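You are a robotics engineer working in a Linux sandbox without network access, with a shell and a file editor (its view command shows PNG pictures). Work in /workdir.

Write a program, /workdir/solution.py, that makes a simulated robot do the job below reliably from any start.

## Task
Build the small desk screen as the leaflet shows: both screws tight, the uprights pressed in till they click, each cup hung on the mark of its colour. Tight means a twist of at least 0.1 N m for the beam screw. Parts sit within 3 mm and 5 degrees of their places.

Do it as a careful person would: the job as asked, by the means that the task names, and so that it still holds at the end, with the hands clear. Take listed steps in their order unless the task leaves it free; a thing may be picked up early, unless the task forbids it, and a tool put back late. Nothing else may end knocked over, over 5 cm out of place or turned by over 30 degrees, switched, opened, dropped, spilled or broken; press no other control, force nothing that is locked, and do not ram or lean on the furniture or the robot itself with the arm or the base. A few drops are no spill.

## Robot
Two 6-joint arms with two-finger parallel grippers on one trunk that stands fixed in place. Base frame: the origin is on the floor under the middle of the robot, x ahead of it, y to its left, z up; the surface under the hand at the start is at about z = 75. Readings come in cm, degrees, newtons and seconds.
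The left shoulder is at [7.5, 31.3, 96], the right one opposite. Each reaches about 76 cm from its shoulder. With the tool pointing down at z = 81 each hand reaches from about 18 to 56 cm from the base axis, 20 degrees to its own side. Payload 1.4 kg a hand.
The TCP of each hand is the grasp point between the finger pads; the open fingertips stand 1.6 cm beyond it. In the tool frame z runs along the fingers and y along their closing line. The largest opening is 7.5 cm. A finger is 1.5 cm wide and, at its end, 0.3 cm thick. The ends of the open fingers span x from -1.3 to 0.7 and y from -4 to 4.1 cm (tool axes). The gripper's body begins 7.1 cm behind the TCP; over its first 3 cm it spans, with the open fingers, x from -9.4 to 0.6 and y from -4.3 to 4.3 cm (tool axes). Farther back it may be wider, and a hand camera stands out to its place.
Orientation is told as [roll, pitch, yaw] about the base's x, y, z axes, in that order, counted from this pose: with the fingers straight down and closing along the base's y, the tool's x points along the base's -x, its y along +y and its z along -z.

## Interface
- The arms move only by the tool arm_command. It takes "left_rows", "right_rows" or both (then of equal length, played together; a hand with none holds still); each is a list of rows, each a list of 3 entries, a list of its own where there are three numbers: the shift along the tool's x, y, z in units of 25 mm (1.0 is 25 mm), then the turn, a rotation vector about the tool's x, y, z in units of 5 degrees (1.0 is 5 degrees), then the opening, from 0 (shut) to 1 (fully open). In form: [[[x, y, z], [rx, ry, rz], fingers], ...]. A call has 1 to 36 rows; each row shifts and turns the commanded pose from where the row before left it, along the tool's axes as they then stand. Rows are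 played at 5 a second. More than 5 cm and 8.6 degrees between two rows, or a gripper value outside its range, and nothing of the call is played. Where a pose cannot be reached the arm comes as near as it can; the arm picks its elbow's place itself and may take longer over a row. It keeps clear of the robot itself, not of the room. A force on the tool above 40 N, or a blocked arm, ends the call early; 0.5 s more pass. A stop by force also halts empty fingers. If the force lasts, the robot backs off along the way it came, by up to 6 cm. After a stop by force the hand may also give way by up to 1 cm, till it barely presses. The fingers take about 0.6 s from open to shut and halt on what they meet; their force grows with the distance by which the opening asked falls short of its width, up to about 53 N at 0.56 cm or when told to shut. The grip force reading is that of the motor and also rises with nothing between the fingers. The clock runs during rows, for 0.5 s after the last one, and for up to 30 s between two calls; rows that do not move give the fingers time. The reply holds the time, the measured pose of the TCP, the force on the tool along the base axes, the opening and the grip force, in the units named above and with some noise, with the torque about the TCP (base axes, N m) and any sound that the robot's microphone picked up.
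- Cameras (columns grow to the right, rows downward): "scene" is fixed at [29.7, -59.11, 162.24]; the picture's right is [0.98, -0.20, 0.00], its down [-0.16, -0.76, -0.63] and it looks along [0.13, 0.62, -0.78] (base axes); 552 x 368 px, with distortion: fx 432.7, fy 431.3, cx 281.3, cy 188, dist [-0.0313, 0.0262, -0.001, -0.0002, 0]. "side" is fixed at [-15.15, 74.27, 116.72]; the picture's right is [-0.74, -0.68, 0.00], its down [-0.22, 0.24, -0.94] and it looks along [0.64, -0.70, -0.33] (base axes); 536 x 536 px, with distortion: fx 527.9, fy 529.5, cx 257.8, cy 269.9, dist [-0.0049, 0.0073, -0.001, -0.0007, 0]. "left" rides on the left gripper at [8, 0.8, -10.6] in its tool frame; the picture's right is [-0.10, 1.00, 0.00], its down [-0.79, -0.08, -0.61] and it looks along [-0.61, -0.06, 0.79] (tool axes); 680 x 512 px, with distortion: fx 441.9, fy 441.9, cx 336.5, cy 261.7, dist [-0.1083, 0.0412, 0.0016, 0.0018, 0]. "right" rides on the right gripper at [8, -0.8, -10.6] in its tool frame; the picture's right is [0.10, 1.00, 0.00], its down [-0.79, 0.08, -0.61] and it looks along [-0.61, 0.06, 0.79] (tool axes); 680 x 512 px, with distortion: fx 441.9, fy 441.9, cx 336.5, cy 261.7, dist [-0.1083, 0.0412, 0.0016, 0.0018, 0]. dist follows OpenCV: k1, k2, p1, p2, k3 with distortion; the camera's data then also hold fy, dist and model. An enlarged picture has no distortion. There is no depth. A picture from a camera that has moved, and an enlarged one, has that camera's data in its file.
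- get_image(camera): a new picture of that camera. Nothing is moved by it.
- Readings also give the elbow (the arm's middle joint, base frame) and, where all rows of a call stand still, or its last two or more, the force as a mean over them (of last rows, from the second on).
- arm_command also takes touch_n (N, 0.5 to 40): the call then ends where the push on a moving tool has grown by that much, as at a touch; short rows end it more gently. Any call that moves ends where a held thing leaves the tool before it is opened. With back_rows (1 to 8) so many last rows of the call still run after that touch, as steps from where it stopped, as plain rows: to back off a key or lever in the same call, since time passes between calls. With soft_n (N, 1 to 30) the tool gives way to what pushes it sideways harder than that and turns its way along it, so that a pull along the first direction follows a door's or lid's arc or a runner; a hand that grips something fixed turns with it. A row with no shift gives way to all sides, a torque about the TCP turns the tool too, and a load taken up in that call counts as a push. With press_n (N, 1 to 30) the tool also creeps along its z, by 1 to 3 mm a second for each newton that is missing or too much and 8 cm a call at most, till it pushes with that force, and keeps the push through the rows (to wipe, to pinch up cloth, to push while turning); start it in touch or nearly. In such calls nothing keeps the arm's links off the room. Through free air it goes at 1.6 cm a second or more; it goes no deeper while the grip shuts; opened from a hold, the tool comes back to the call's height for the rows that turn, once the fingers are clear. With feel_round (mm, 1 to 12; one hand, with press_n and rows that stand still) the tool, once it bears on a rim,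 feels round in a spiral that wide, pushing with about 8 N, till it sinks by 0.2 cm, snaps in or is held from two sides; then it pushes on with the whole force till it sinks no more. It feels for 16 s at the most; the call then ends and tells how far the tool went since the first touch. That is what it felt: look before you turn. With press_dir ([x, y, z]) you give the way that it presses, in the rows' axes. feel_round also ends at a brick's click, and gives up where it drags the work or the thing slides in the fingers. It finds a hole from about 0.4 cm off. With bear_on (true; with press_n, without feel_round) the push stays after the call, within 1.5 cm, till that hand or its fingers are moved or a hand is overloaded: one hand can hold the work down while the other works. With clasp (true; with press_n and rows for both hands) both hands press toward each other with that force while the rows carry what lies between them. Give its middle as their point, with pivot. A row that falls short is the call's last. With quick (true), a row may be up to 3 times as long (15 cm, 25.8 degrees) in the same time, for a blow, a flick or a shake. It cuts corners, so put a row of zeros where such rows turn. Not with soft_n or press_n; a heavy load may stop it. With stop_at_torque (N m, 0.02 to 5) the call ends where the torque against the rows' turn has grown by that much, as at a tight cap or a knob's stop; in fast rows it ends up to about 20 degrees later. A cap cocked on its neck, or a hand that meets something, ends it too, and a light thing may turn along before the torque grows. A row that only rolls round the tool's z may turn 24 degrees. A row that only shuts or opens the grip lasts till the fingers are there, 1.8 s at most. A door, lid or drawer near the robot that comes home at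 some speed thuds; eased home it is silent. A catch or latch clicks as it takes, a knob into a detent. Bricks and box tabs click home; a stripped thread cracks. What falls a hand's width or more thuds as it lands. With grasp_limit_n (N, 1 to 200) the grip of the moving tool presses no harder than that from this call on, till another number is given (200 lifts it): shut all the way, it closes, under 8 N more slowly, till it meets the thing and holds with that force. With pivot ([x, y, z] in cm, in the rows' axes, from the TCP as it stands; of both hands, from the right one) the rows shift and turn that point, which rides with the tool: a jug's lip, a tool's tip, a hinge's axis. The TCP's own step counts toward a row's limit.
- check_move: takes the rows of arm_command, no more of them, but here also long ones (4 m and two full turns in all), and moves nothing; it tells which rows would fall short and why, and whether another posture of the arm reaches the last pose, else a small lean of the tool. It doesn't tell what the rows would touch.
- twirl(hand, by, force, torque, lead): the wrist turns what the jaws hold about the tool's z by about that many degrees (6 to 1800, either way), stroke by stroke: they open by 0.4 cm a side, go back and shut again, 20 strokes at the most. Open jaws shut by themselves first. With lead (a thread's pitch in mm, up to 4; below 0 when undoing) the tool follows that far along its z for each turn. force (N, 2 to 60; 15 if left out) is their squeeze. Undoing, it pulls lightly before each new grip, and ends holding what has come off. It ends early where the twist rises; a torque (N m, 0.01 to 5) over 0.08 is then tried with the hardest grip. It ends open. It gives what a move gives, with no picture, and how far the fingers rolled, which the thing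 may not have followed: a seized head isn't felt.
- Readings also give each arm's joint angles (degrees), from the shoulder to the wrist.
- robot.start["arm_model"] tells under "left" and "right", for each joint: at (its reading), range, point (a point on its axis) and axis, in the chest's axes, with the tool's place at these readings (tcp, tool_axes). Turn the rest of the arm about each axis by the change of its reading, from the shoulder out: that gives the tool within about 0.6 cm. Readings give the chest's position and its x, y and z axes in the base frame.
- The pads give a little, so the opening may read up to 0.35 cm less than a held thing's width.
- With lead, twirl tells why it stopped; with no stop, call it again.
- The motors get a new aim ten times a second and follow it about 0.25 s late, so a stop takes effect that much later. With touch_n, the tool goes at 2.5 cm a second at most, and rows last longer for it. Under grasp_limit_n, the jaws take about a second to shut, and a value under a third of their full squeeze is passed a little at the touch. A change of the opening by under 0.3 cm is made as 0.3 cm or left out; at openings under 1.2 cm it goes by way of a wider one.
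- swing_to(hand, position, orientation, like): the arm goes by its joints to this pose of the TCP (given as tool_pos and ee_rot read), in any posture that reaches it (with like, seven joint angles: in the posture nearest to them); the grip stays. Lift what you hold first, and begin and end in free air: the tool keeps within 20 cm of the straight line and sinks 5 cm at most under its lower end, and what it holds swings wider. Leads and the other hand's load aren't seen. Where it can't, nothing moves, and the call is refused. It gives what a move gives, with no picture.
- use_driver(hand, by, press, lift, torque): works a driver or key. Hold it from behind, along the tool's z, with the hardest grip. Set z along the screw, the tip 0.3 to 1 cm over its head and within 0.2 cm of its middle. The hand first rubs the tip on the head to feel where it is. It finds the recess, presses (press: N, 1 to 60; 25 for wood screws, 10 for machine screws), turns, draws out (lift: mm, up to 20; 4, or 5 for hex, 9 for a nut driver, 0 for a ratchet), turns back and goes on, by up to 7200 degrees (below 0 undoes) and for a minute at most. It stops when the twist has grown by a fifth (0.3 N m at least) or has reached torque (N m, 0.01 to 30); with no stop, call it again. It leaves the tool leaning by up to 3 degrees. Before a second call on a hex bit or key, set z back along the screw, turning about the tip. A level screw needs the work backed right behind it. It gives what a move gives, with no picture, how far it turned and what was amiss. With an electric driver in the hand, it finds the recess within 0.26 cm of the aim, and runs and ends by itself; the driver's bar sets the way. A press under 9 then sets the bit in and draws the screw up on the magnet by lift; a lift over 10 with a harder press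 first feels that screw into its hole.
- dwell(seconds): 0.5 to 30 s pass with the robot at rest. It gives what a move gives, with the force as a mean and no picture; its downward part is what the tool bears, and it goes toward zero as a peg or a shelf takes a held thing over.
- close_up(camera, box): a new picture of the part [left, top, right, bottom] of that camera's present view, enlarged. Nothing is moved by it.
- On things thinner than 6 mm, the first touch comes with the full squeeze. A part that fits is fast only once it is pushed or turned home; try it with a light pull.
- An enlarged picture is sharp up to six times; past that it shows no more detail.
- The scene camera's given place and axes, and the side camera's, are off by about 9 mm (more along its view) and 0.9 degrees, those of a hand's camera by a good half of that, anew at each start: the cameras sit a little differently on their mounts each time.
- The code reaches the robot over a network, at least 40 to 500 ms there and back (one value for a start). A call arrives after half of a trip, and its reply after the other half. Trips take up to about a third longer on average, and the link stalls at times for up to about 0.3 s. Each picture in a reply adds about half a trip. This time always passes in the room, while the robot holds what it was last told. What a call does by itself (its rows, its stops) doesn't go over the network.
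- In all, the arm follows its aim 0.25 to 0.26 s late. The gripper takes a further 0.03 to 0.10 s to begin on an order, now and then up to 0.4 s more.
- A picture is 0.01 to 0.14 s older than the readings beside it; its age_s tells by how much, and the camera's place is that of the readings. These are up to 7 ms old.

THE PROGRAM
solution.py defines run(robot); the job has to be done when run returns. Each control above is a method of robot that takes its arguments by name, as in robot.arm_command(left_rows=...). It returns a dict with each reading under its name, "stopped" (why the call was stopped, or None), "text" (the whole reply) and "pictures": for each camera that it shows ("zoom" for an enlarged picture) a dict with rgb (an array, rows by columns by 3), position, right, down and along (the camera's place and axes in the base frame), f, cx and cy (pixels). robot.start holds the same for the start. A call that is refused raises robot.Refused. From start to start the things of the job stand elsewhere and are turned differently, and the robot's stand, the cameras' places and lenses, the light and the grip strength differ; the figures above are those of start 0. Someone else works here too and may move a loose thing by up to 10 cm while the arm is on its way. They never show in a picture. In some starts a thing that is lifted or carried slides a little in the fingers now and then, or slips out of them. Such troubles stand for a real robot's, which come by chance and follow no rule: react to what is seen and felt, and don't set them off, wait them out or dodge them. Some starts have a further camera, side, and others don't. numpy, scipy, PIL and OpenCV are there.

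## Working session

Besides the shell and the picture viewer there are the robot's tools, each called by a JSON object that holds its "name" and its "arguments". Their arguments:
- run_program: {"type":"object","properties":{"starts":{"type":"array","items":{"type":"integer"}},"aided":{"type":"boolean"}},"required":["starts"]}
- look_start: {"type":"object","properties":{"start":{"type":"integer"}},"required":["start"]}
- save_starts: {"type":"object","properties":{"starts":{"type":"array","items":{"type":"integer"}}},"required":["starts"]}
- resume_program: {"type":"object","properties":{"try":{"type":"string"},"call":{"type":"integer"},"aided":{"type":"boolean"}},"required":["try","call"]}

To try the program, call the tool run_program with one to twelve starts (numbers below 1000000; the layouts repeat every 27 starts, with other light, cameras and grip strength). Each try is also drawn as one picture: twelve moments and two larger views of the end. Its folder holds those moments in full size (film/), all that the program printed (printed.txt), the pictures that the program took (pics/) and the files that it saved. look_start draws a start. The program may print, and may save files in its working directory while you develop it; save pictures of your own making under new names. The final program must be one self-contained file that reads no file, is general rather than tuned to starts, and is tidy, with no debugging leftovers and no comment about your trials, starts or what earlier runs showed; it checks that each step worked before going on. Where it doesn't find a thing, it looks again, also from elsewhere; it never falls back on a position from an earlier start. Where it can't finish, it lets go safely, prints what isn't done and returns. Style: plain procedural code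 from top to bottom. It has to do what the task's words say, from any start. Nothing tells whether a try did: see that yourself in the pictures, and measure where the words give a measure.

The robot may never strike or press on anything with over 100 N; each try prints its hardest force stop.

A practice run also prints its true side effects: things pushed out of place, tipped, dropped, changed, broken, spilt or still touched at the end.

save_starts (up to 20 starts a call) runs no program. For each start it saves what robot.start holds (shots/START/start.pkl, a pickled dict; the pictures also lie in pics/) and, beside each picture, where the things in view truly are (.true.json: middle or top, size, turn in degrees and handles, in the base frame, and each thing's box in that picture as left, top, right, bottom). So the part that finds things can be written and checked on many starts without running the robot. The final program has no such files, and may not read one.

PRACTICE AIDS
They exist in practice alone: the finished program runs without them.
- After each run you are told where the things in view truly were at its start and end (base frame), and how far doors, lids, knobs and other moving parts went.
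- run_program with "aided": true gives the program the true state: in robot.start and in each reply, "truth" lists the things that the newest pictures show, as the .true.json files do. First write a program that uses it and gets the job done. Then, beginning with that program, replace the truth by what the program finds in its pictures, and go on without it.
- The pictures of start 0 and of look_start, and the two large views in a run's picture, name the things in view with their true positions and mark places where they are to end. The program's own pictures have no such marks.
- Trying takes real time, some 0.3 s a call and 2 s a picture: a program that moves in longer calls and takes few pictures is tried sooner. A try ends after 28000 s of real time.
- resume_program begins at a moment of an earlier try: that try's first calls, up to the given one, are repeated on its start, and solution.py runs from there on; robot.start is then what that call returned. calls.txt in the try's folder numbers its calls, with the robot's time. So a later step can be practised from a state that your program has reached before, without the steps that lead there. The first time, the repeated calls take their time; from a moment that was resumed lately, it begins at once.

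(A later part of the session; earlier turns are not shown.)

View /tmp/g.png

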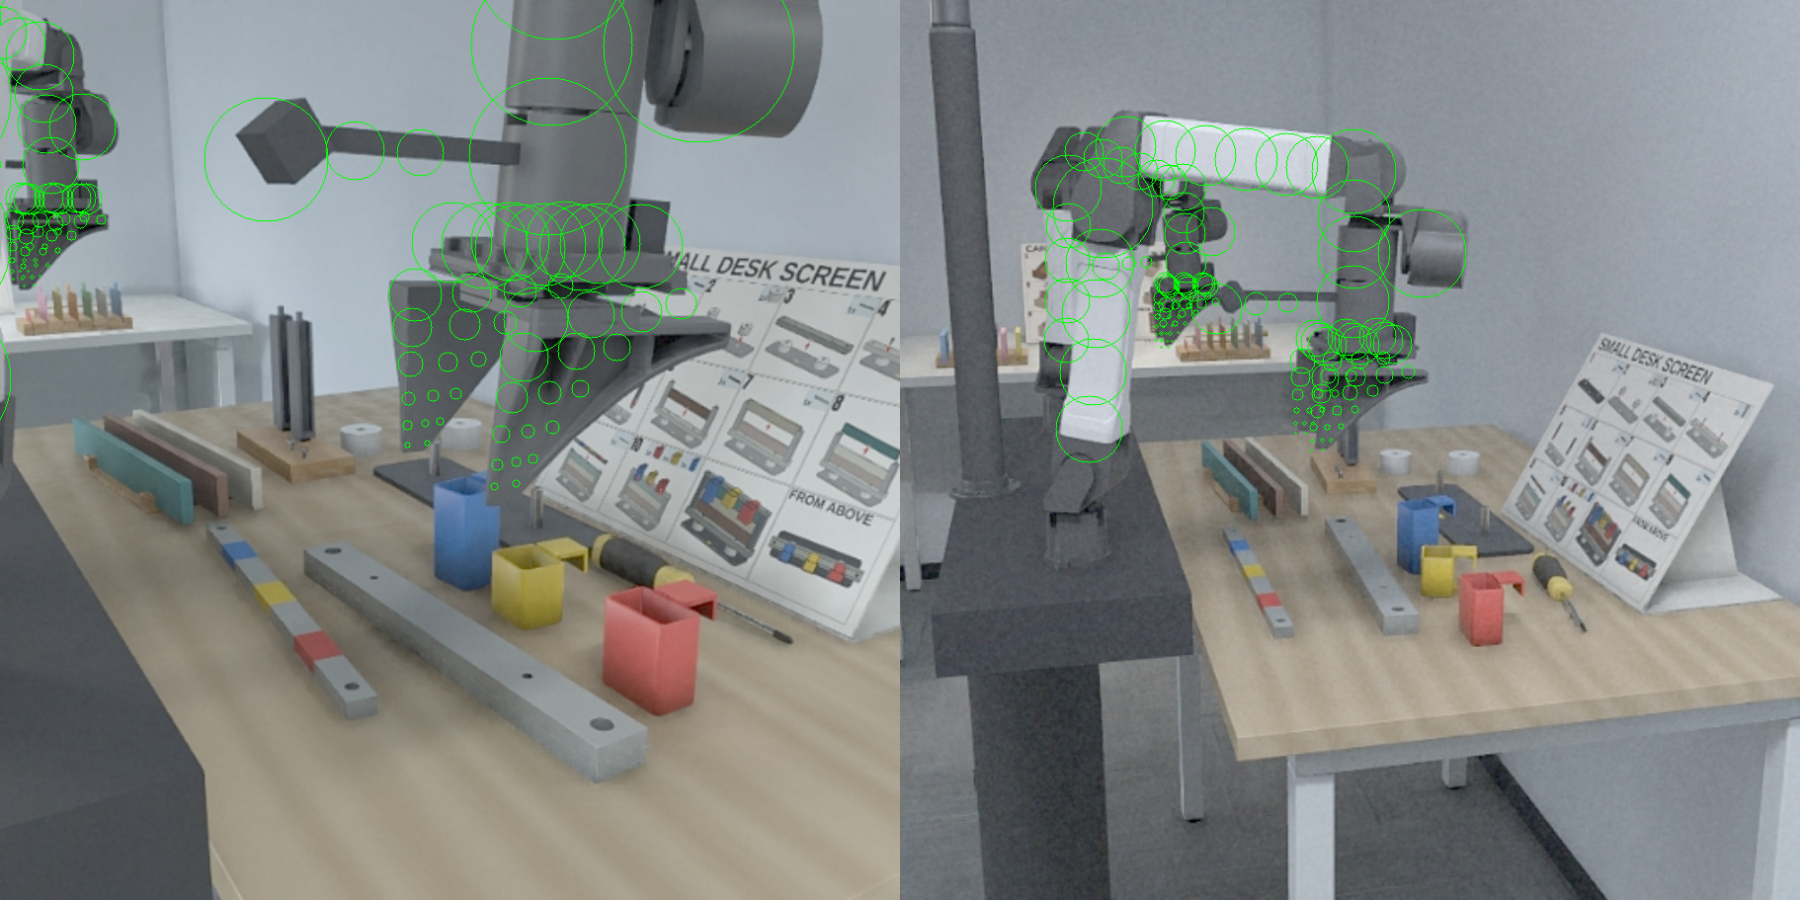

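```bash
cd /workdir/dev; ls -la; wc -l geo.py shapes.py see.py kin.py parts.py; cat geo.py shapes.py
```

```text
total 889160
drwxr-xr-x 2 agent agent      4096 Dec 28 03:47 .
drwxr-xr-x 7 agent agent      4096 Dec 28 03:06 ..
-rw-r--r-- 1 agent agent      1174 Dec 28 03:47 P.json
-rw-r--r-- 1 agent agent      1685 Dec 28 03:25 ba.py
-rw-r--r-- 1 agent agent      4519 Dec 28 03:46 ba2.py
-rw-r--r-- 1 agent agent 104606124 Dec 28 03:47 ba_4_4.pkl
-rw-r--r-- 1 agent agent 108196643 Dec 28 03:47 ba_5_4.pkl
-rw-r--r-- 1 agent agent 174345467 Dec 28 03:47 ba_9_0.pkl
-rw-r--r-- 1 agent agent 174345653 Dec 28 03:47 ba_9_1.pkl
-rw-r--r-- 1 agent agent 174345874 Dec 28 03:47 ba_9_2.pkl
-rw-r--r-- 1 agent agent 174345807 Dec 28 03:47 ba_9_8.pkl
-rw-r--r-- 1 agent agent      3902 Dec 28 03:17 base0.py
-rw-r--r-- 1 agent agent      3428 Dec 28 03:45 devlib.py
-rw-r--r-- 1 agent agent      2335 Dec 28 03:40 e1.py
-rw-r--r-- 1 agent agent      7404 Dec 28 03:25 fing.pkl
-rw-r--r-- 1 agent agent      4478 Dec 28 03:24 fing.py
-rw-r--r-- 1 agent agent      2124 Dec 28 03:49 geo.py
-rw-r--r-- 1 agent agent       765 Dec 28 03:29 ke.py
-rw-r--r-- 1 agent agent      2952 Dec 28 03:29 ke2.py
-rw-r--r-- 1 agent agent    176980 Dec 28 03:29 kin.pkl
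-rw-r--r-- 1 agent agent      6344 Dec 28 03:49 kin.py
-rw-r--r-- 1 agent agent      1222 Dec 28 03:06 kin0.py
-rw-r--r-- 1 agent agent       226 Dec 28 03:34 mk.py
-rw-r--r-- 1 agent agent      1231 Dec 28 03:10 mont.py
-rw-r--r-- 1 agent agent       523 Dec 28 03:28 ov.py
-rw-r--r-- 1 agent agent      5106 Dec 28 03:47 parts.py
-rw-r--r-- 1 agent agent      3192 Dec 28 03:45 parts0.py
-rw-r--r-- 1 agent agent      9900 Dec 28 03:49 see.py
-rw-r--r-- 1 agent agent      4366 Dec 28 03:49 shapes.py
-rw-r--r-- 1 agent agent      1045 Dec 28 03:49 t.py
   87 geo.py
   93 shapes.py
  175 see.py
  107 kin.py
   85 parts.py
  547 total
import cv2
import numpy as np
from scipy.spatial import ConvexHull

# ---------------------------------------------------------------- geometry (cm, degrees)

HANDS = ("left", "right")
SIDE = {"left": 1, "right": -1}
OTHER = {"left": "right", "right": "left"}
TABLE = 75.0
X, Y, Z = np.eye(3)
DOWN = np.diag([-1.0, 1.0, -1.0])


def unit(v):
    return v / (np.linalg.norm(v, axis=-1, keepdims=True) + 1e-12)


def turn(axis, degrees):
    return cv2.Rodrigues(np.asarray(axis, float) * np.radians(degrees))[0]


def turn_vector(R):
    """The rotation vector of R, in degrees."""
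    v = np.array([R[2, 1] - R[1, 2], R[0, 2] - R[2, 0], R[1, 0] - R[0, 1]]) / 2
    sine, cosine = np.linalg.norm(v), (np.trace(R) - 1) / 2
    if cosine < -0.99:
        return np.degrees(cv2.Rodrigues(np.ascontiguousarray(R))[0].ravel())
    return unit(v) * np.degrees(np.arctan2(sine, cosine))


def pose(R=np.eye(3), p=(0, 0, 0)):
    T = np.eye(4)
    T[:3, :3], T[:3, 3] = R, p
    return T


def shift(x=0.0, y=0.0, z=0.0):
    return pose(p=(x, y, z))


def spin(axis, degrees):
    return pose(turn(axis, degrees))


def flat_pose(x, y, yaw, z=TABLE):
    return pose(turn(Z, yaw), (x, y, z))


def inverse(T):
    return pose(T[:3, :3].T, -T[:3, :3].T @ T[:3, 3])


def apply(T, points):
    return np.asarray(points, float) @ T[:3, :3].T + T[:3, 3]


def nudge(v):
    """The pose of a small motion: three shifts, then a rotation vector."""
    return pose(turn(v[3:], 1.0), v[:3])


def gap(A, B):
    """The small motion, in A's axes, that leads from A to B."""
    D = inverse(A) @ B
    return np.r_[D[:3, 3], turn_vector(D[:3, :3])]


def carry_over(T):
    """The matrix that tells a small motion of frame T in the axes that T is given in."""
    R, p = T[:3, :3], T[:3, 3]
    A = np.zeros((6, 6))
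    A[:3, :3] = A[3:, 3:] = R
    A[:3, 3:] = np.radians(np.cross(p, R.T).T)
    return A


def yaw_of(T):
    return np.degrees(np.arctan2(T[1, 0], T[0, 0]))


def tilt_of(T):
    return np.degrees(np.arccos(np.clip(T[2, 2], -1, 1)))


def wrap(degrees, period=360.0):
    return (degrees + period / 2) % period - period / 2
from geo import *
# ---------------------------------------------------------------- outlines of things
# An outline is a table of edge points: core point, tangent, the normals of the two faces that
# meet there, the rounding radius, a weight and the point's number along its edge.

STEP = 0.1


def edge_rows(points, tangent, first, second, radius, weight):
    rows = np.zeros((len(points), 15))
    rows[:, 3:6], rows[:, 6:9], rows[:, 9:12] = tangent, first, second
    rows[:, 0:3] = points - radius * (rows[:, 6:9] + rows[:, 9:12])
    rows[:, 12], rows[:, 13], rows[:, 14] = radius, weight, np.arange(len(points)) - len(points) // 2
    return rows


def line(a, b, first=Z, second=Z, radius=0.0, weight=1.0):
    a, b = np.array(a, float), np.array(b, float)
    length = np.linalg.norm(b - a)
    half = max(0, int((length / 2 - radius - 0.06) / STEP))
    along = length / 2 + STEP * np.arange(-half, half + 1)
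    return edge_rows(a + along[:, None] * unit(b - a), unit(b - a), first, second, radius, weight)


def ring(centre, size, face=Z, hole=False, radius=0.0, weight=1.0, arc=(0, 360)):
    count = max(4, int(max(48 / 360, np.radians(size) / STEP) * (arc[1] - arc[0])))
    angle = np.radians(arc[0] + (np.arange(count) + 0.5) / count * (arc[1] - arc[0]))
    out = np.c_[np.cos(angle), np.sin(angle), 0 * angle]
    return edge_rows(centre + size * out, np.cross(Z, out), face, -out if hole else out, radius, weight)


def rod(x, y, size, low, high, weight=1.0):
    rows = line((x, y, low), (x, y, high), 0 * Z, 0 * Z, 0.0, weight)
    rows[:, 12] = size
    return np.vstack([rows, rows * np.r_[np.ones(12), -1, 1, 1]])


def block_edges(low, high, radius=0.0, base=1.0):
    ends, rows = np.array([low, high], float), []
    for axis in range(3):
        u, v = (axis + 1) % 3, (axis + 2) % 3
        for i, j in ((0, 0), (0, 1), (1, 0), (1, 1)):
            a, b = ends.copy()
            a[u] = b[u] = ends[i, u]
            a[v] = b[v] = ends[j, v]
            weight = base if axis != 2 and a[2] == low[2] else 1.0
            rows.append(line(a, b, np.eye(3)[u] * (2 * i - 1), np.eye(3)[v] * (2 * j - 1), radius, weight))
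    return np.vstack(rows)


def rounded_rim(x, y, corner, z, face=Z, radius=0.0, weight=1.0, hole=False):
    """The rim of a rectangle with round corners that spans the ranges x and y at height z."""
    rows, out = [], -1 if hole else 1
    for i, sign in enumerate((-1, 1)):
        rows.append(line((x[0] + corner, y[i], z), (x[1] - corner, y[i], z), face, out * sign * Y, radius, weight))
        rows.append(line((x[i], y[0] + corner, z), (x[i], y[1] - corner, z), face, out * sign * X, radius, weight))
    if corner > 0.3:
        for k, (i, j) in enumerate(((1, 1), (0, 1), (0, 0), (1, 0))):
            centre = np.array([x[i] + corner * (1 - 2 * i), y[j] + corner * (1 - 2 * j), z])
            rows.append(ring(centre, corner, face, hole, radius, weight, (90 * k, 90 * k + 90)))
    return np.vstack(rows)


def box(low, high, cuts=()):
    """A convex solid: a box, from which planes may cut something off."""
    return np.array(low, float), np.array(high, float), np.reshape(cuts, (-1, 4))


def drum(x, y, size, low, high):
    out = np.array([turn(Z, 22.5 * k)[0] for k in range(16)])
    return box((x - size, y - size, low), (x + size, y + size, high), np.c_[out, -out @ (x, y, 0) - 0.98 * size])


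def hull(points, swell):
    cuts = np.unique(ConvexHull(points).equations.round(4), axis=0) - [0, 0, 0, swell]
    return box(points.min(0) - swell, points.max(0) + swell, cuts)


def solid_distance(points, low, high, cuts):
    beyond = np.maximum(low - points, points - high)
    distance = np.linalg.norm(np.maximum(beyond, 0), axis=-1) + np.minimum(beyond.max(-1), 0)
    return np.maximum(distance, (points @ cuts[:, :3].T + cuts[:, 3]).max(-1)) if len(cuts) else distance


def patch(colour, low, high, weight=1.0):
    """Points spread through a box that should all show one colour."""
    spread = (np.arange(1, 17)[:, None] * [0.618034, 0.414214, 0.732051]) % 1
    return colour, np.array(low) + spread * (np.array(high) - low), weight


def shape(solids, edges, patches=(), period=360):
    """A thing's solids, outline and colours; it looks the same after a turn by period (0: any turn)."""
    return {"solids": solids, "edges": np.vstack(edges), "patches": patches, "period": period}
```

```bash
cd /workdir/dev; cat see.py kin.py
```

```text
from shapes import *
# ---------------------------------------------------------------- fitting an outline to pictures

DIRECTIONS = 12


def make_view(picture):
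    """A picture with its lens, and for each edge direction the distance to the nearest such edge."""
    rgb = picture["rgb"].astype(np.float32)
    level = np.log(cv2.GaussianBlur(rgb, (0, 0), 1.2) + 0.25 * rgb.mean() + 2)
    gx = cv2.Sobel(level, cv2.CV_32F, 1, 0, scale=1 / 8)
    gy = cv2.Sobel(level, cv2.CV_32F, 0, 1, scale=1 / 8)
    channel = (gx * gx + gy * gy).argmax(2)[..., None]
    gx, gy = np.take_along_axis(gx, channel, 2)[..., 0], np.take_along_axis(gy, channel, 2)[..., 0]
    floor = max(0.006, 2.2 * np.percentile(np.hypot(gx, gy)[::3, ::3], 35))
    edges = cv2.Canny((gx * 2e4).astype(np.int16), (gy * 2e4).astype(np.int16), floor * 2e4, floor * 4e4, L2gradient=True) > 0
    angle = np.arctan2(gy, gx) * DIRECTIONS / np.pi
    reach = [cv2.distanceTransform((~(edges & (abs(wrap(angle - k, DIRECTIONS)) < 1.1))).astype(np.uint8), cv2.DIST_L2, 3)
             for k in range(DIRECTIONS)]
    return {"smooth": cv2.GaussianBlur(rgb, (0, 0), 0.8), "reach": np.minimum(reach, 250).astype(np.uint8),
            "floor": floor, "dark": 0.25 * rgb.mean() + 2, "f": np.array([picture["f"], picture.get("fy", picture["f"])]),
            "centre": np.array([picture["cx"], picture["cy"]]), "dist": np.array(picture.get("dist", np.zeros(5))),
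            "size": np.array(rgb.shape[1::-1])}


def project(view, points):
    """Pixels of points given in the camera's axes."""
    k1, k2, p1, p2, _ = view["dist"]
    depth = np.maximum(points[..., 2], 0.5)
    x, y = np.clip(points[..., 0] / depth, -3, 3), np.clip(points[..., 1] / depth, -3, 3)
    rr = x * x + y * y
    bend = 1 + k1 * rr + k2 * rr * rr
    return np.stack([x * bend + 2 * p1 * x * y + p2 * (rr + 2 * x * x),
                     y * bend + p1 * (rr + 2 * y * y) + 2 * p2 * x * y], -1) * view["f"] + view["centre"]


def hidden(points, solids):
    """Which points a solid hides from the camera; solids are (pose, low corner, high corner, cuts)."""
    covered, length = np.zeros(len(points), bool), np.linalg.norm(points, axis=1)
    for T, low, high, cuts in solids:
        middle, size = apply(T, (low + high) / 2), np.linalg.norm(high - low) / 2
        along = np.clip(points @ middle / length, 0, length)
        near = np.flatnonzero((middle @ middle - along * (2 * points @ middle / length - along) < size ** 2) & ~covered)
        if len(near):
            planes = np.vstack([np.c_[np.eye(3), 0.02 - high], np.c_[-np.eye(3), low + 0.02], cuts]) @ inverse(T)
            rate = points[near] @ planes[:, :3].T + 1e-12
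            meet = -planes[:, 3] / rate
            enter, leave = np.where(rate < 0, meet, 0).max(1), np.where(rate > 0, meet, 1).min(1)
            covered[near] = (np.minimum(leave, 1) - np.maximum(enter, 0)) * length[near] > 0.15
    return covered


def in_picture(view, points, border=4):
    at = project(view, points)
    return (points[..., 2] > 3) & (at > border).all(-1) & (at < view["size"] - 1 - border).all(-1)


def visible_edges(view, outline, T, solids, spacing=4.0):
    """Edge points of an outline at pose T (in the camera's axes) that the picture should show."""
    rows = outline["edges"]
    eye = inverse(T)[:3, 3]
    sight = eye - rows[:, :3]
    distance = np.linalg.norm(sight, axis=1)
    sight /= distance[:, None]
    across = np.cross(rows[:, 3:6], sight)
    pixels = STEP * view["f"][0] * np.linalg.norm(across, axis=1) / distance
    stride = np.minimum(2 ** np.ceil(np.log2(np.maximum(spacing / (pixels + 1e-6), 1))), 32)
    first, second = (rows[:, 6:9] * sight).sum(1), (rows[:, 9:12] * sight).sum(1)
    round_side = ~rows[:, 6:9].any(1)
    keep = (rows[:, 14] % stride == 0) & (round_side | (np.maximum(first, second) > 0.04))
    corner = unit(rows[:, 6:9] + rows[:, 9:12])
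    rim = round_side | (np.minimum(first, second) < 0)
    out = unit(across) * np.where((across * corner).sum(1) < 0, -1, 1)[:, None]
    local = (rows[:, :3] + rows[:, 12:13] * np.where(rim[:, None], out, corner))[keep]
    rows, rim = rows[keep], rim[keep]
    points = apply(T, local)
    keep = in_picture(view, points)
    keep[keep] = ~hidden(points[keep], [(T,) + s for s in outline["solids"]] + solids)
    weight = rows[:, 13] * np.where(rim | (rows[:, 12] < 0.05), 1.0, 0.3)
    return {"local": local[keep], "tangent": rows[keep, 3:6], "weight": weight[keep]}


def edge_pixels(view, edges, T):
    """Where the edge points fall, their normals there, and how the pixels follow a small motion of T."""
    local, R = edges["local"], T[:3, :3]
    points = apply(T, local)
    at = project(view, points)
    along = unit(project(view, points + 0.01 * edges["tangent"] @ R.T) - at)
    moves = np.concatenate([np.broadcast_to(np.eye(3), (len(local), 3, 3)),
                            np.radians(np.cross(np.eye(3), local[:, None, :]))], 1) @ R.T
    slope = (project(view, points[:, None, :] + 0.001 * moves) - at[:, None, :]) / 0.001
    return at, np.c_[-along[:, 1], along[:, 0]], slope, points[:, 2]


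def edge_misses(view, at, normal):
    """Distance from each pixel to the nearest edge of the picture that runs the same way."""
    direction = np.round(np.arctan2(normal[:, 1], normal[:, 0]) * DIRECTIONS / np.pi).astype(int) % DIRECTIONS
    u, v = np.moveaxis(np.clip(at + 0.5, 0, view["size"] - 1).astype(int), -1, 0)
    return view["reach"][direction, v, u].astype(np.float32)


def search_pose(view, outline, T, cover, solids, rng):
    """Try many poses round T, spread as its covariance says, and narrow in on the best."""
    root = np.linalg.cholesky(cover + 1e-9 * np.eye(6))
    edges = visible_edges(view, outline, T, solids, 5.0)
    if len(edges["local"]) < 8:
        return T
    pick = rng.permutation(len(edges["local"]))[:300]
    edges = {key: value[pick] for key, value in edges.items()}
    at, normal, slope, _ = edge_pixels(view, edges, T)
    slope = np.einsum("ij,nik->jnk", root, slope).astype(np.float32)
    weight = edges["weight"] / edges["weight"].sum()
    spread = np.sqrt((slope ** 2).sum(2).mean(1).sum())
    if spread < 1.0:
        return T
    tries, heat = rng.normal(size=(3000, 6)) * 1.2, 1.0
    for width in np.geomspace(max(spread / 4, 2.0), 1.3, 7):
        moved = at + np.tensordot(tries.astype(np.float32), slope, 1)
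        score = (1 / (1 + (edge_misses(view, moved, normal) / width) ** 2)) @ weight - 0.004 * (tries ** 2).sum(1)
        order = np.argsort(-score)
        best, heat = tries[order[:60]], heat * 0.65
        parents = best[(rng.random(900) ** 2 * 60).astype(int)]
        sizes = np.linalg.svd(slope.reshape(6, -1) / np.sqrt(len(at)), full_matrices=False)
        steps = np.minimum(0.6, width / (sizes[1] + 1e-6)) * rng.normal(size=(900, 6)) * rng.uniform(0.2, 1, (900, 1))
        tries = np.vstack([best, parents + steps @ sizes[0].T])
    return T @ nudge(root @ best[0])


def find_edges(view, at, normal, reach):
    """For each point, the offset along its normal of the likeliest edge, and whether there is one."""
    offsets = np.arange(-2 * reach - 3, 2 * reach + 3.1) / 2
    along = np.c_[normal[:, 1], -normal[:, 0]]
    strip = at[:, None, :] + offsets[None, :, None] * normal[:, None, :]
    profile = sum(cv2.remap(view["smooth"], (strip + k * along[:, None, :]).astype(np.float32), None, cv2.INTER_CUBIC,
                            borderMode=cv2.BORDER_REPLICATE) for k in (-1.5, 0, 1.5)) / 3
    slope = np.linalg.norm(profile[:, 4:] - profile[:, :-4], axis=2) / 2 / np.sqrt(3)
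    contrast = slope / (profile[:, 2:-2].mean(2) + view["dark"]) / view["floor"]
    before, here, after = slope[:, :-2], slope[:, 1:-1], slope[:, 2:]
    peak = (here >= before) & (here > after) & (contrast[:, 1:-1] > 0.8)
    place = offsets[3:-3] + 0.25 * (before - after) / np.minimum(before - 2 * here + after, -1e-6)
    merit = peak * np.minimum(contrast[:, 1:-1], 6) ** 0.5 * np.exp(-0.5 * (offsets[3:-3] / (0.5 * reach)) ** 2)
    best, index = merit.argmax(1), np.arange(len(at))
    return place[index, best], peak[index, best], np.minimum(contrast[:, 1:-1][index, best] / 3, 1)


def refine_pose(views, outline, T, prior, cover, solids):
    """Pull the outline onto the edges of pictures taken from one place.

    Gives the pose, what the pictures say about it (a matrix and a vector of information),
    the share of the outline that was found, and the number of points looked for.
    """
    belief = np.linalg.inv(cover + 1e-9 * np.eye(6))
    for stage, reach in enumerate((4, 4, 3, 2, 2)):
        if stage in (0, 2):
            shown = [(view, visible_edges(view, outline, T, solids)) for view in views]
        matrix, vector, found, sought, count = np.zeros((6, 6)), np.zeros(6), 0.0, 1e-9, 0
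        for view, edges in shown:
            if len(edges["local"]) < 4:
                continue
            at, normal, slope, depth = edge_pixels(view, edges, T)
            scale = view["f"][0] / depth
            offset, there, sharp = find_edges(view, at, normal, int(reach * np.clip(np.median(scale) / 40, 1, 2)))
            rows = np.einsum("nik,nk->ni", slope, normal)
            error = np.hypot(0.35, 0.012 * scale)
            width = np.maximum(0.4 * reach, 2 * error)
            weight = edges["weight"] * there * sharp / (1 + (offset / width) ** 2) ** 2 / error ** 2
            weight *= np.minimum(0.25, 3.3 / scale)
            matrix += rows.T @ (rows * weight[:, None])
            vector += rows.T @ (offset * weight)
            found += edges["weight"] @ (there & (abs(offset) < np.maximum(1.2, 2.5 * error)))
            sought += edges["weight"].sum()
            count += len(at)
        step = np.linalg.solve(matrix + belief, vector + belief @ gap(T, prior))
        T, vector = T @ nudge(step), vector - matrix @ step
    return T, matrix, vector, found / sought, count
from see import *
# ---------------------------------------------------------------- the arms' geometry

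BASE = {"left": np.array([6.0, 30.0, 96.0]), "right": np.array([6.0, -30.0, 96.0])}
LINKS = np.array([[0, 0, 0], [2, 0, 0], [0, 0, 26.4], [24.5, 0, 6], [0, 0, -7.4], [0, 0, 0]])
AXES = [2, 1, 1, 1, 0, 2]
ZEROS = np.array([0, 0, 90, 90, 0, 0])
FLANGE = pose(DOWN, (-4.4, 0, -16.63))
LOWEST = np.array([-140, -80, 0, -88, -88, -118])
HIGHEST = np.array([140, 118, 160, 88, 88, 118])
MASSES = [(1, (0, 0, 13), 1.0), (2, (14, 0, 5), 0.9), (3, (0, 0, -5), 0.4), (4, (0, 0, 0), 0.3), (6, (-3, 0, -9), 0.8)]
GIVE = [0, 0.04, 0.08, 0.37, 0.71]
FINGER_EDGES = [(-1, [(0.666, 0.388, 1.322), (0.691, 0.803, -1.14), (0.705, 2.542, -5.354), (0.683, 2.561, -6.247)]),
                (-1, [(0.527, 0.073, 1.668), (-0.675, 0.028, 1.452), (-4.519, 0.225, -2.992)]),
                (1, [(0.654, 0.277, 1.41), (0.682, 0.712, -1.135), (0.669, 2.31, -4.931), (0.425, 2.485, -6.505)]),
                (1, [(0.344, -0.044, 1.906), (-1.248, -0.071, 0.695), (-4.667, 0.158, -3.113)]),
                (1, [(0.747, -3.091, -6.349), (0.679, 2.467, -6.29)])]
FINGER_WAIST = [(0.7, 0, -1.14), (0.7, 0.78, -1.14), (-2.9, 0, -1.14), (-2.9, 0.4, -1.14)]
FINGER_TIP = [(0.68, 0, 1.65), (-0.75, 0, 1.65), (0.68, 0.33, 1.65), (-0.75, 0.3, 1.65)]
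FINGER_ROOT = [(0.7, 0, -6.3), (0.7, 2.55, -5.2), (0.7, 2.55, -6.3), (-9.4, 0, -6.3), (-9.4, 0.5, -6.3), (-7.5, 0, -5.3)]
FINGER_PIECES = {side: [hull(np.array(FINGER_WAIST + end) * [1, side, 1], 0.1) for end in (FINGER_TIP, FINGER_ROOT)] for side in (-1, 1)}
FINGER_SPHERES = [(0.5, 1.47, 0.17), (-0.6, 1.47, 0.17), (0.45, 0.5, 0.26), (-0.5, 0.5, 0.24), (-1.35, 0.5, 0.22),
                  (0.35, -0.8, 0.37), (-1, -0.8, 0.33), (-2.3, -0.8, 0.3), (0.1, -2.4, 0.65), (-1.9, -2.4, 0.5),
                  (-3.6, -2.4, 0.4), (-0.2, -4.1, 1.0), (-3, -4.1, 0.8), (-5.3, -4.1, 0.6), (-0.5, -5.6, 1.3),
                  (-3.5, -5.6, 1.0), (-6.3, -5.6, 0.9), (-8.7, -5.8, 0.7)]
ARM_SPHERES = ([(6, x, y, -8.2, 1.9) for x in (-1.2, -4.4, -7.6) for y in (-2.8, 0, 2.8)]
               + [(6, -4.4, 0, -12, 3.5), (6, -4.4, 0, -16.6, 3.5), (6, 2, 0, -12, 1), (6, 5, 0, -12, 1.2), (6, 8.7, 0, -11.6, 2.4)]
               + [(3, 0, 0, 0, 4), (3, 0, 0, -4, 3.5), (3, 6.5, 0, -7.4, 4.2), (2, 0, 0, 0, 5)]
               + [(2, x, 0, 6, 3) for x in (2, 6, 10, 14, 18, 21)] + [(1, 0, 0, z, 3.5) for z in (4, 10, 16, 21)])


def link_frames(hand, angles):
    """The frames of the six joints and of the tool, for any number of sets of joint angles."""
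    angles = np.radians(np.asarray(angles, float) - ZEROS)
    T, frames = pose(p=BASE[hand]), []
    for j, axis in enumerate(AXES):
        step = np.zeros(angles.shape[:-1] + (4, 4)) + pose(p=LINKS[j])
        u, v, c, s = (axis + 1) % 3, (axis + 2) % 3, np.cos(angles[..., j]), np.sin(angles[..., j])
        step[..., u, u], step[..., u, v], step[..., v, u], step[..., v, v] = c, -s, s, c
        T = T @ step
        frames.append(T)
    return frames + [T @ FLANGE]


def joints_for(hand, T):
    """Joint angles that put the tool at T (any number of poses), and how far the arm is from stretched."""
    x, z = T[..., :3, 0], T[..., :3, 2]
    wrist = T[..., :3, 3] - 16.63 * z - 4.4 * x - BASE[hand]
    first = np.arctan2(wrist[..., 1], wrist[..., 0])
    out = np.stack([np.cos(first), np.sin(first), 0 * first], -1)
    side = np.cross(Z, out)
    pitch = np.arctan2(-(z * out).sum(-1), -z[..., 2])
    reach, rise = (wrist * out).sum(-1) - 2 + 7.4 * np.sin(pitch), wrist[..., 2] + 7.4 * np.cos(pitch)
    upper, fore, span = 26.4, np.hypot(24.5, 6), np.hypot(reach, rise)
    bend = np.arccos(np.clip((span ** 2 - upper ** 2 - fore ** 2) / (2 * upper * fore), -1, 1))
    second = np.arctan2(reach, rise) - np.arctan2(fore * np.sin(bend), upper + fore * np.cos(bend))
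    third = bend + np.arctan2(6, 24.5)
    fifth = np.arcsin(np.clip((z * side).sum(-1), -1, 1))
    axle = out * np.cos(pitch)[..., None] - Z * np.sin(pitch)[..., None]
    sixth = np.arctan2((np.cross(axle, x) * z).sum(-1), -(axle * x).sum(-1))
    angles = np.degrees(np.stack([first, second, third, pitch + np.pi - second - third, fifth, sixth], -1))
    return angles, upper + fore - span


def sag(hand, angles):
    """How far the links hang below what the motors read, by their own weight."""
    frames, droop = link_frames(hand, angles), np.zeros(np.shape(angles))
    for link, point, mass in MASSES:
        place = frames[link][..., :3, :] @ np.r_[point, 1]
        for j in range(1, min(link + 1, 5)):
            lever = np.cross(Z, place - frames[j][..., :3, 3])
            droop[..., j] += GIVE[j] * 0.0981 * mass * (lever * frames[j][..., :3, AXES[j]]).sum(-1)
    return droop


def camera_mount(hand):
    along = unit(np.array([-0.6093, -0.0598 * SIDE[hand], 0.7907]))
    right = np.array([-0.0976 * SIDE[hand], 0.9952, 0])
    right = unit(right - along * (right @ along))
    return pose(np.c_[right, np.cross(along, right), along], (7.955, 0.782 * SIDE[hand], -10.63))


def finger_outline(hand, width):
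    edges = []
    for side, corners in FINGER_EDGES:
        corners = (np.array(corners) + [0, width / 2, 0]) * [1, side * SIDE[hand], 1]
        edges += [line(a, b, X, X) for a, b in zip(corners, corners[1:])]
    return shape([], edges)


def body_solids(frames, width, with_camera):
    """The parts of an arm that may hide something from a camera."""
    tool = frames[6]
    solids = [(tool @ shift(y=side * width / 2),) + piece for side in (-1, 1) for piece in FINGER_PIECES[side]]
    solids += [(tool,) + box((-9.4, -6.4, -10.1), (0.85, 6.4, -6.15))]
    if with_camera:
        solids += [(tool,) + drum(-4.4, 0, 3.2, -20, -10), (tool,) + box((-2, -2.6, -13.5), (10.7, 2.6, -9.7)),
                   (frames[3],) + box((-3.5, -3.5, -11), (10, 3.5, 3.5)), (frames[2],) + box((-4, -3, 2), (24, 3, 9))]
    return solids


def body_spheres(frames, width):
    """Centres and radii of spheres that together enclose an arm."""
    fingers = [(6, x, side * (width / 2 + r), z, r) for x, z, r in FINGER_SPHERES for side in (-1, 1)]
    table = np.array(fingers + ARM_SPHERES)
    centres = [frames[k][..., None, :3, :3] @ table[table[:, 0] == k, 1:4, None] + frames[k][..., None, :3, 3:] for k in (6, 3, 2, 1)]
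    return np.concatenate(centres, -3)[..., 0], table[:, 4]
```

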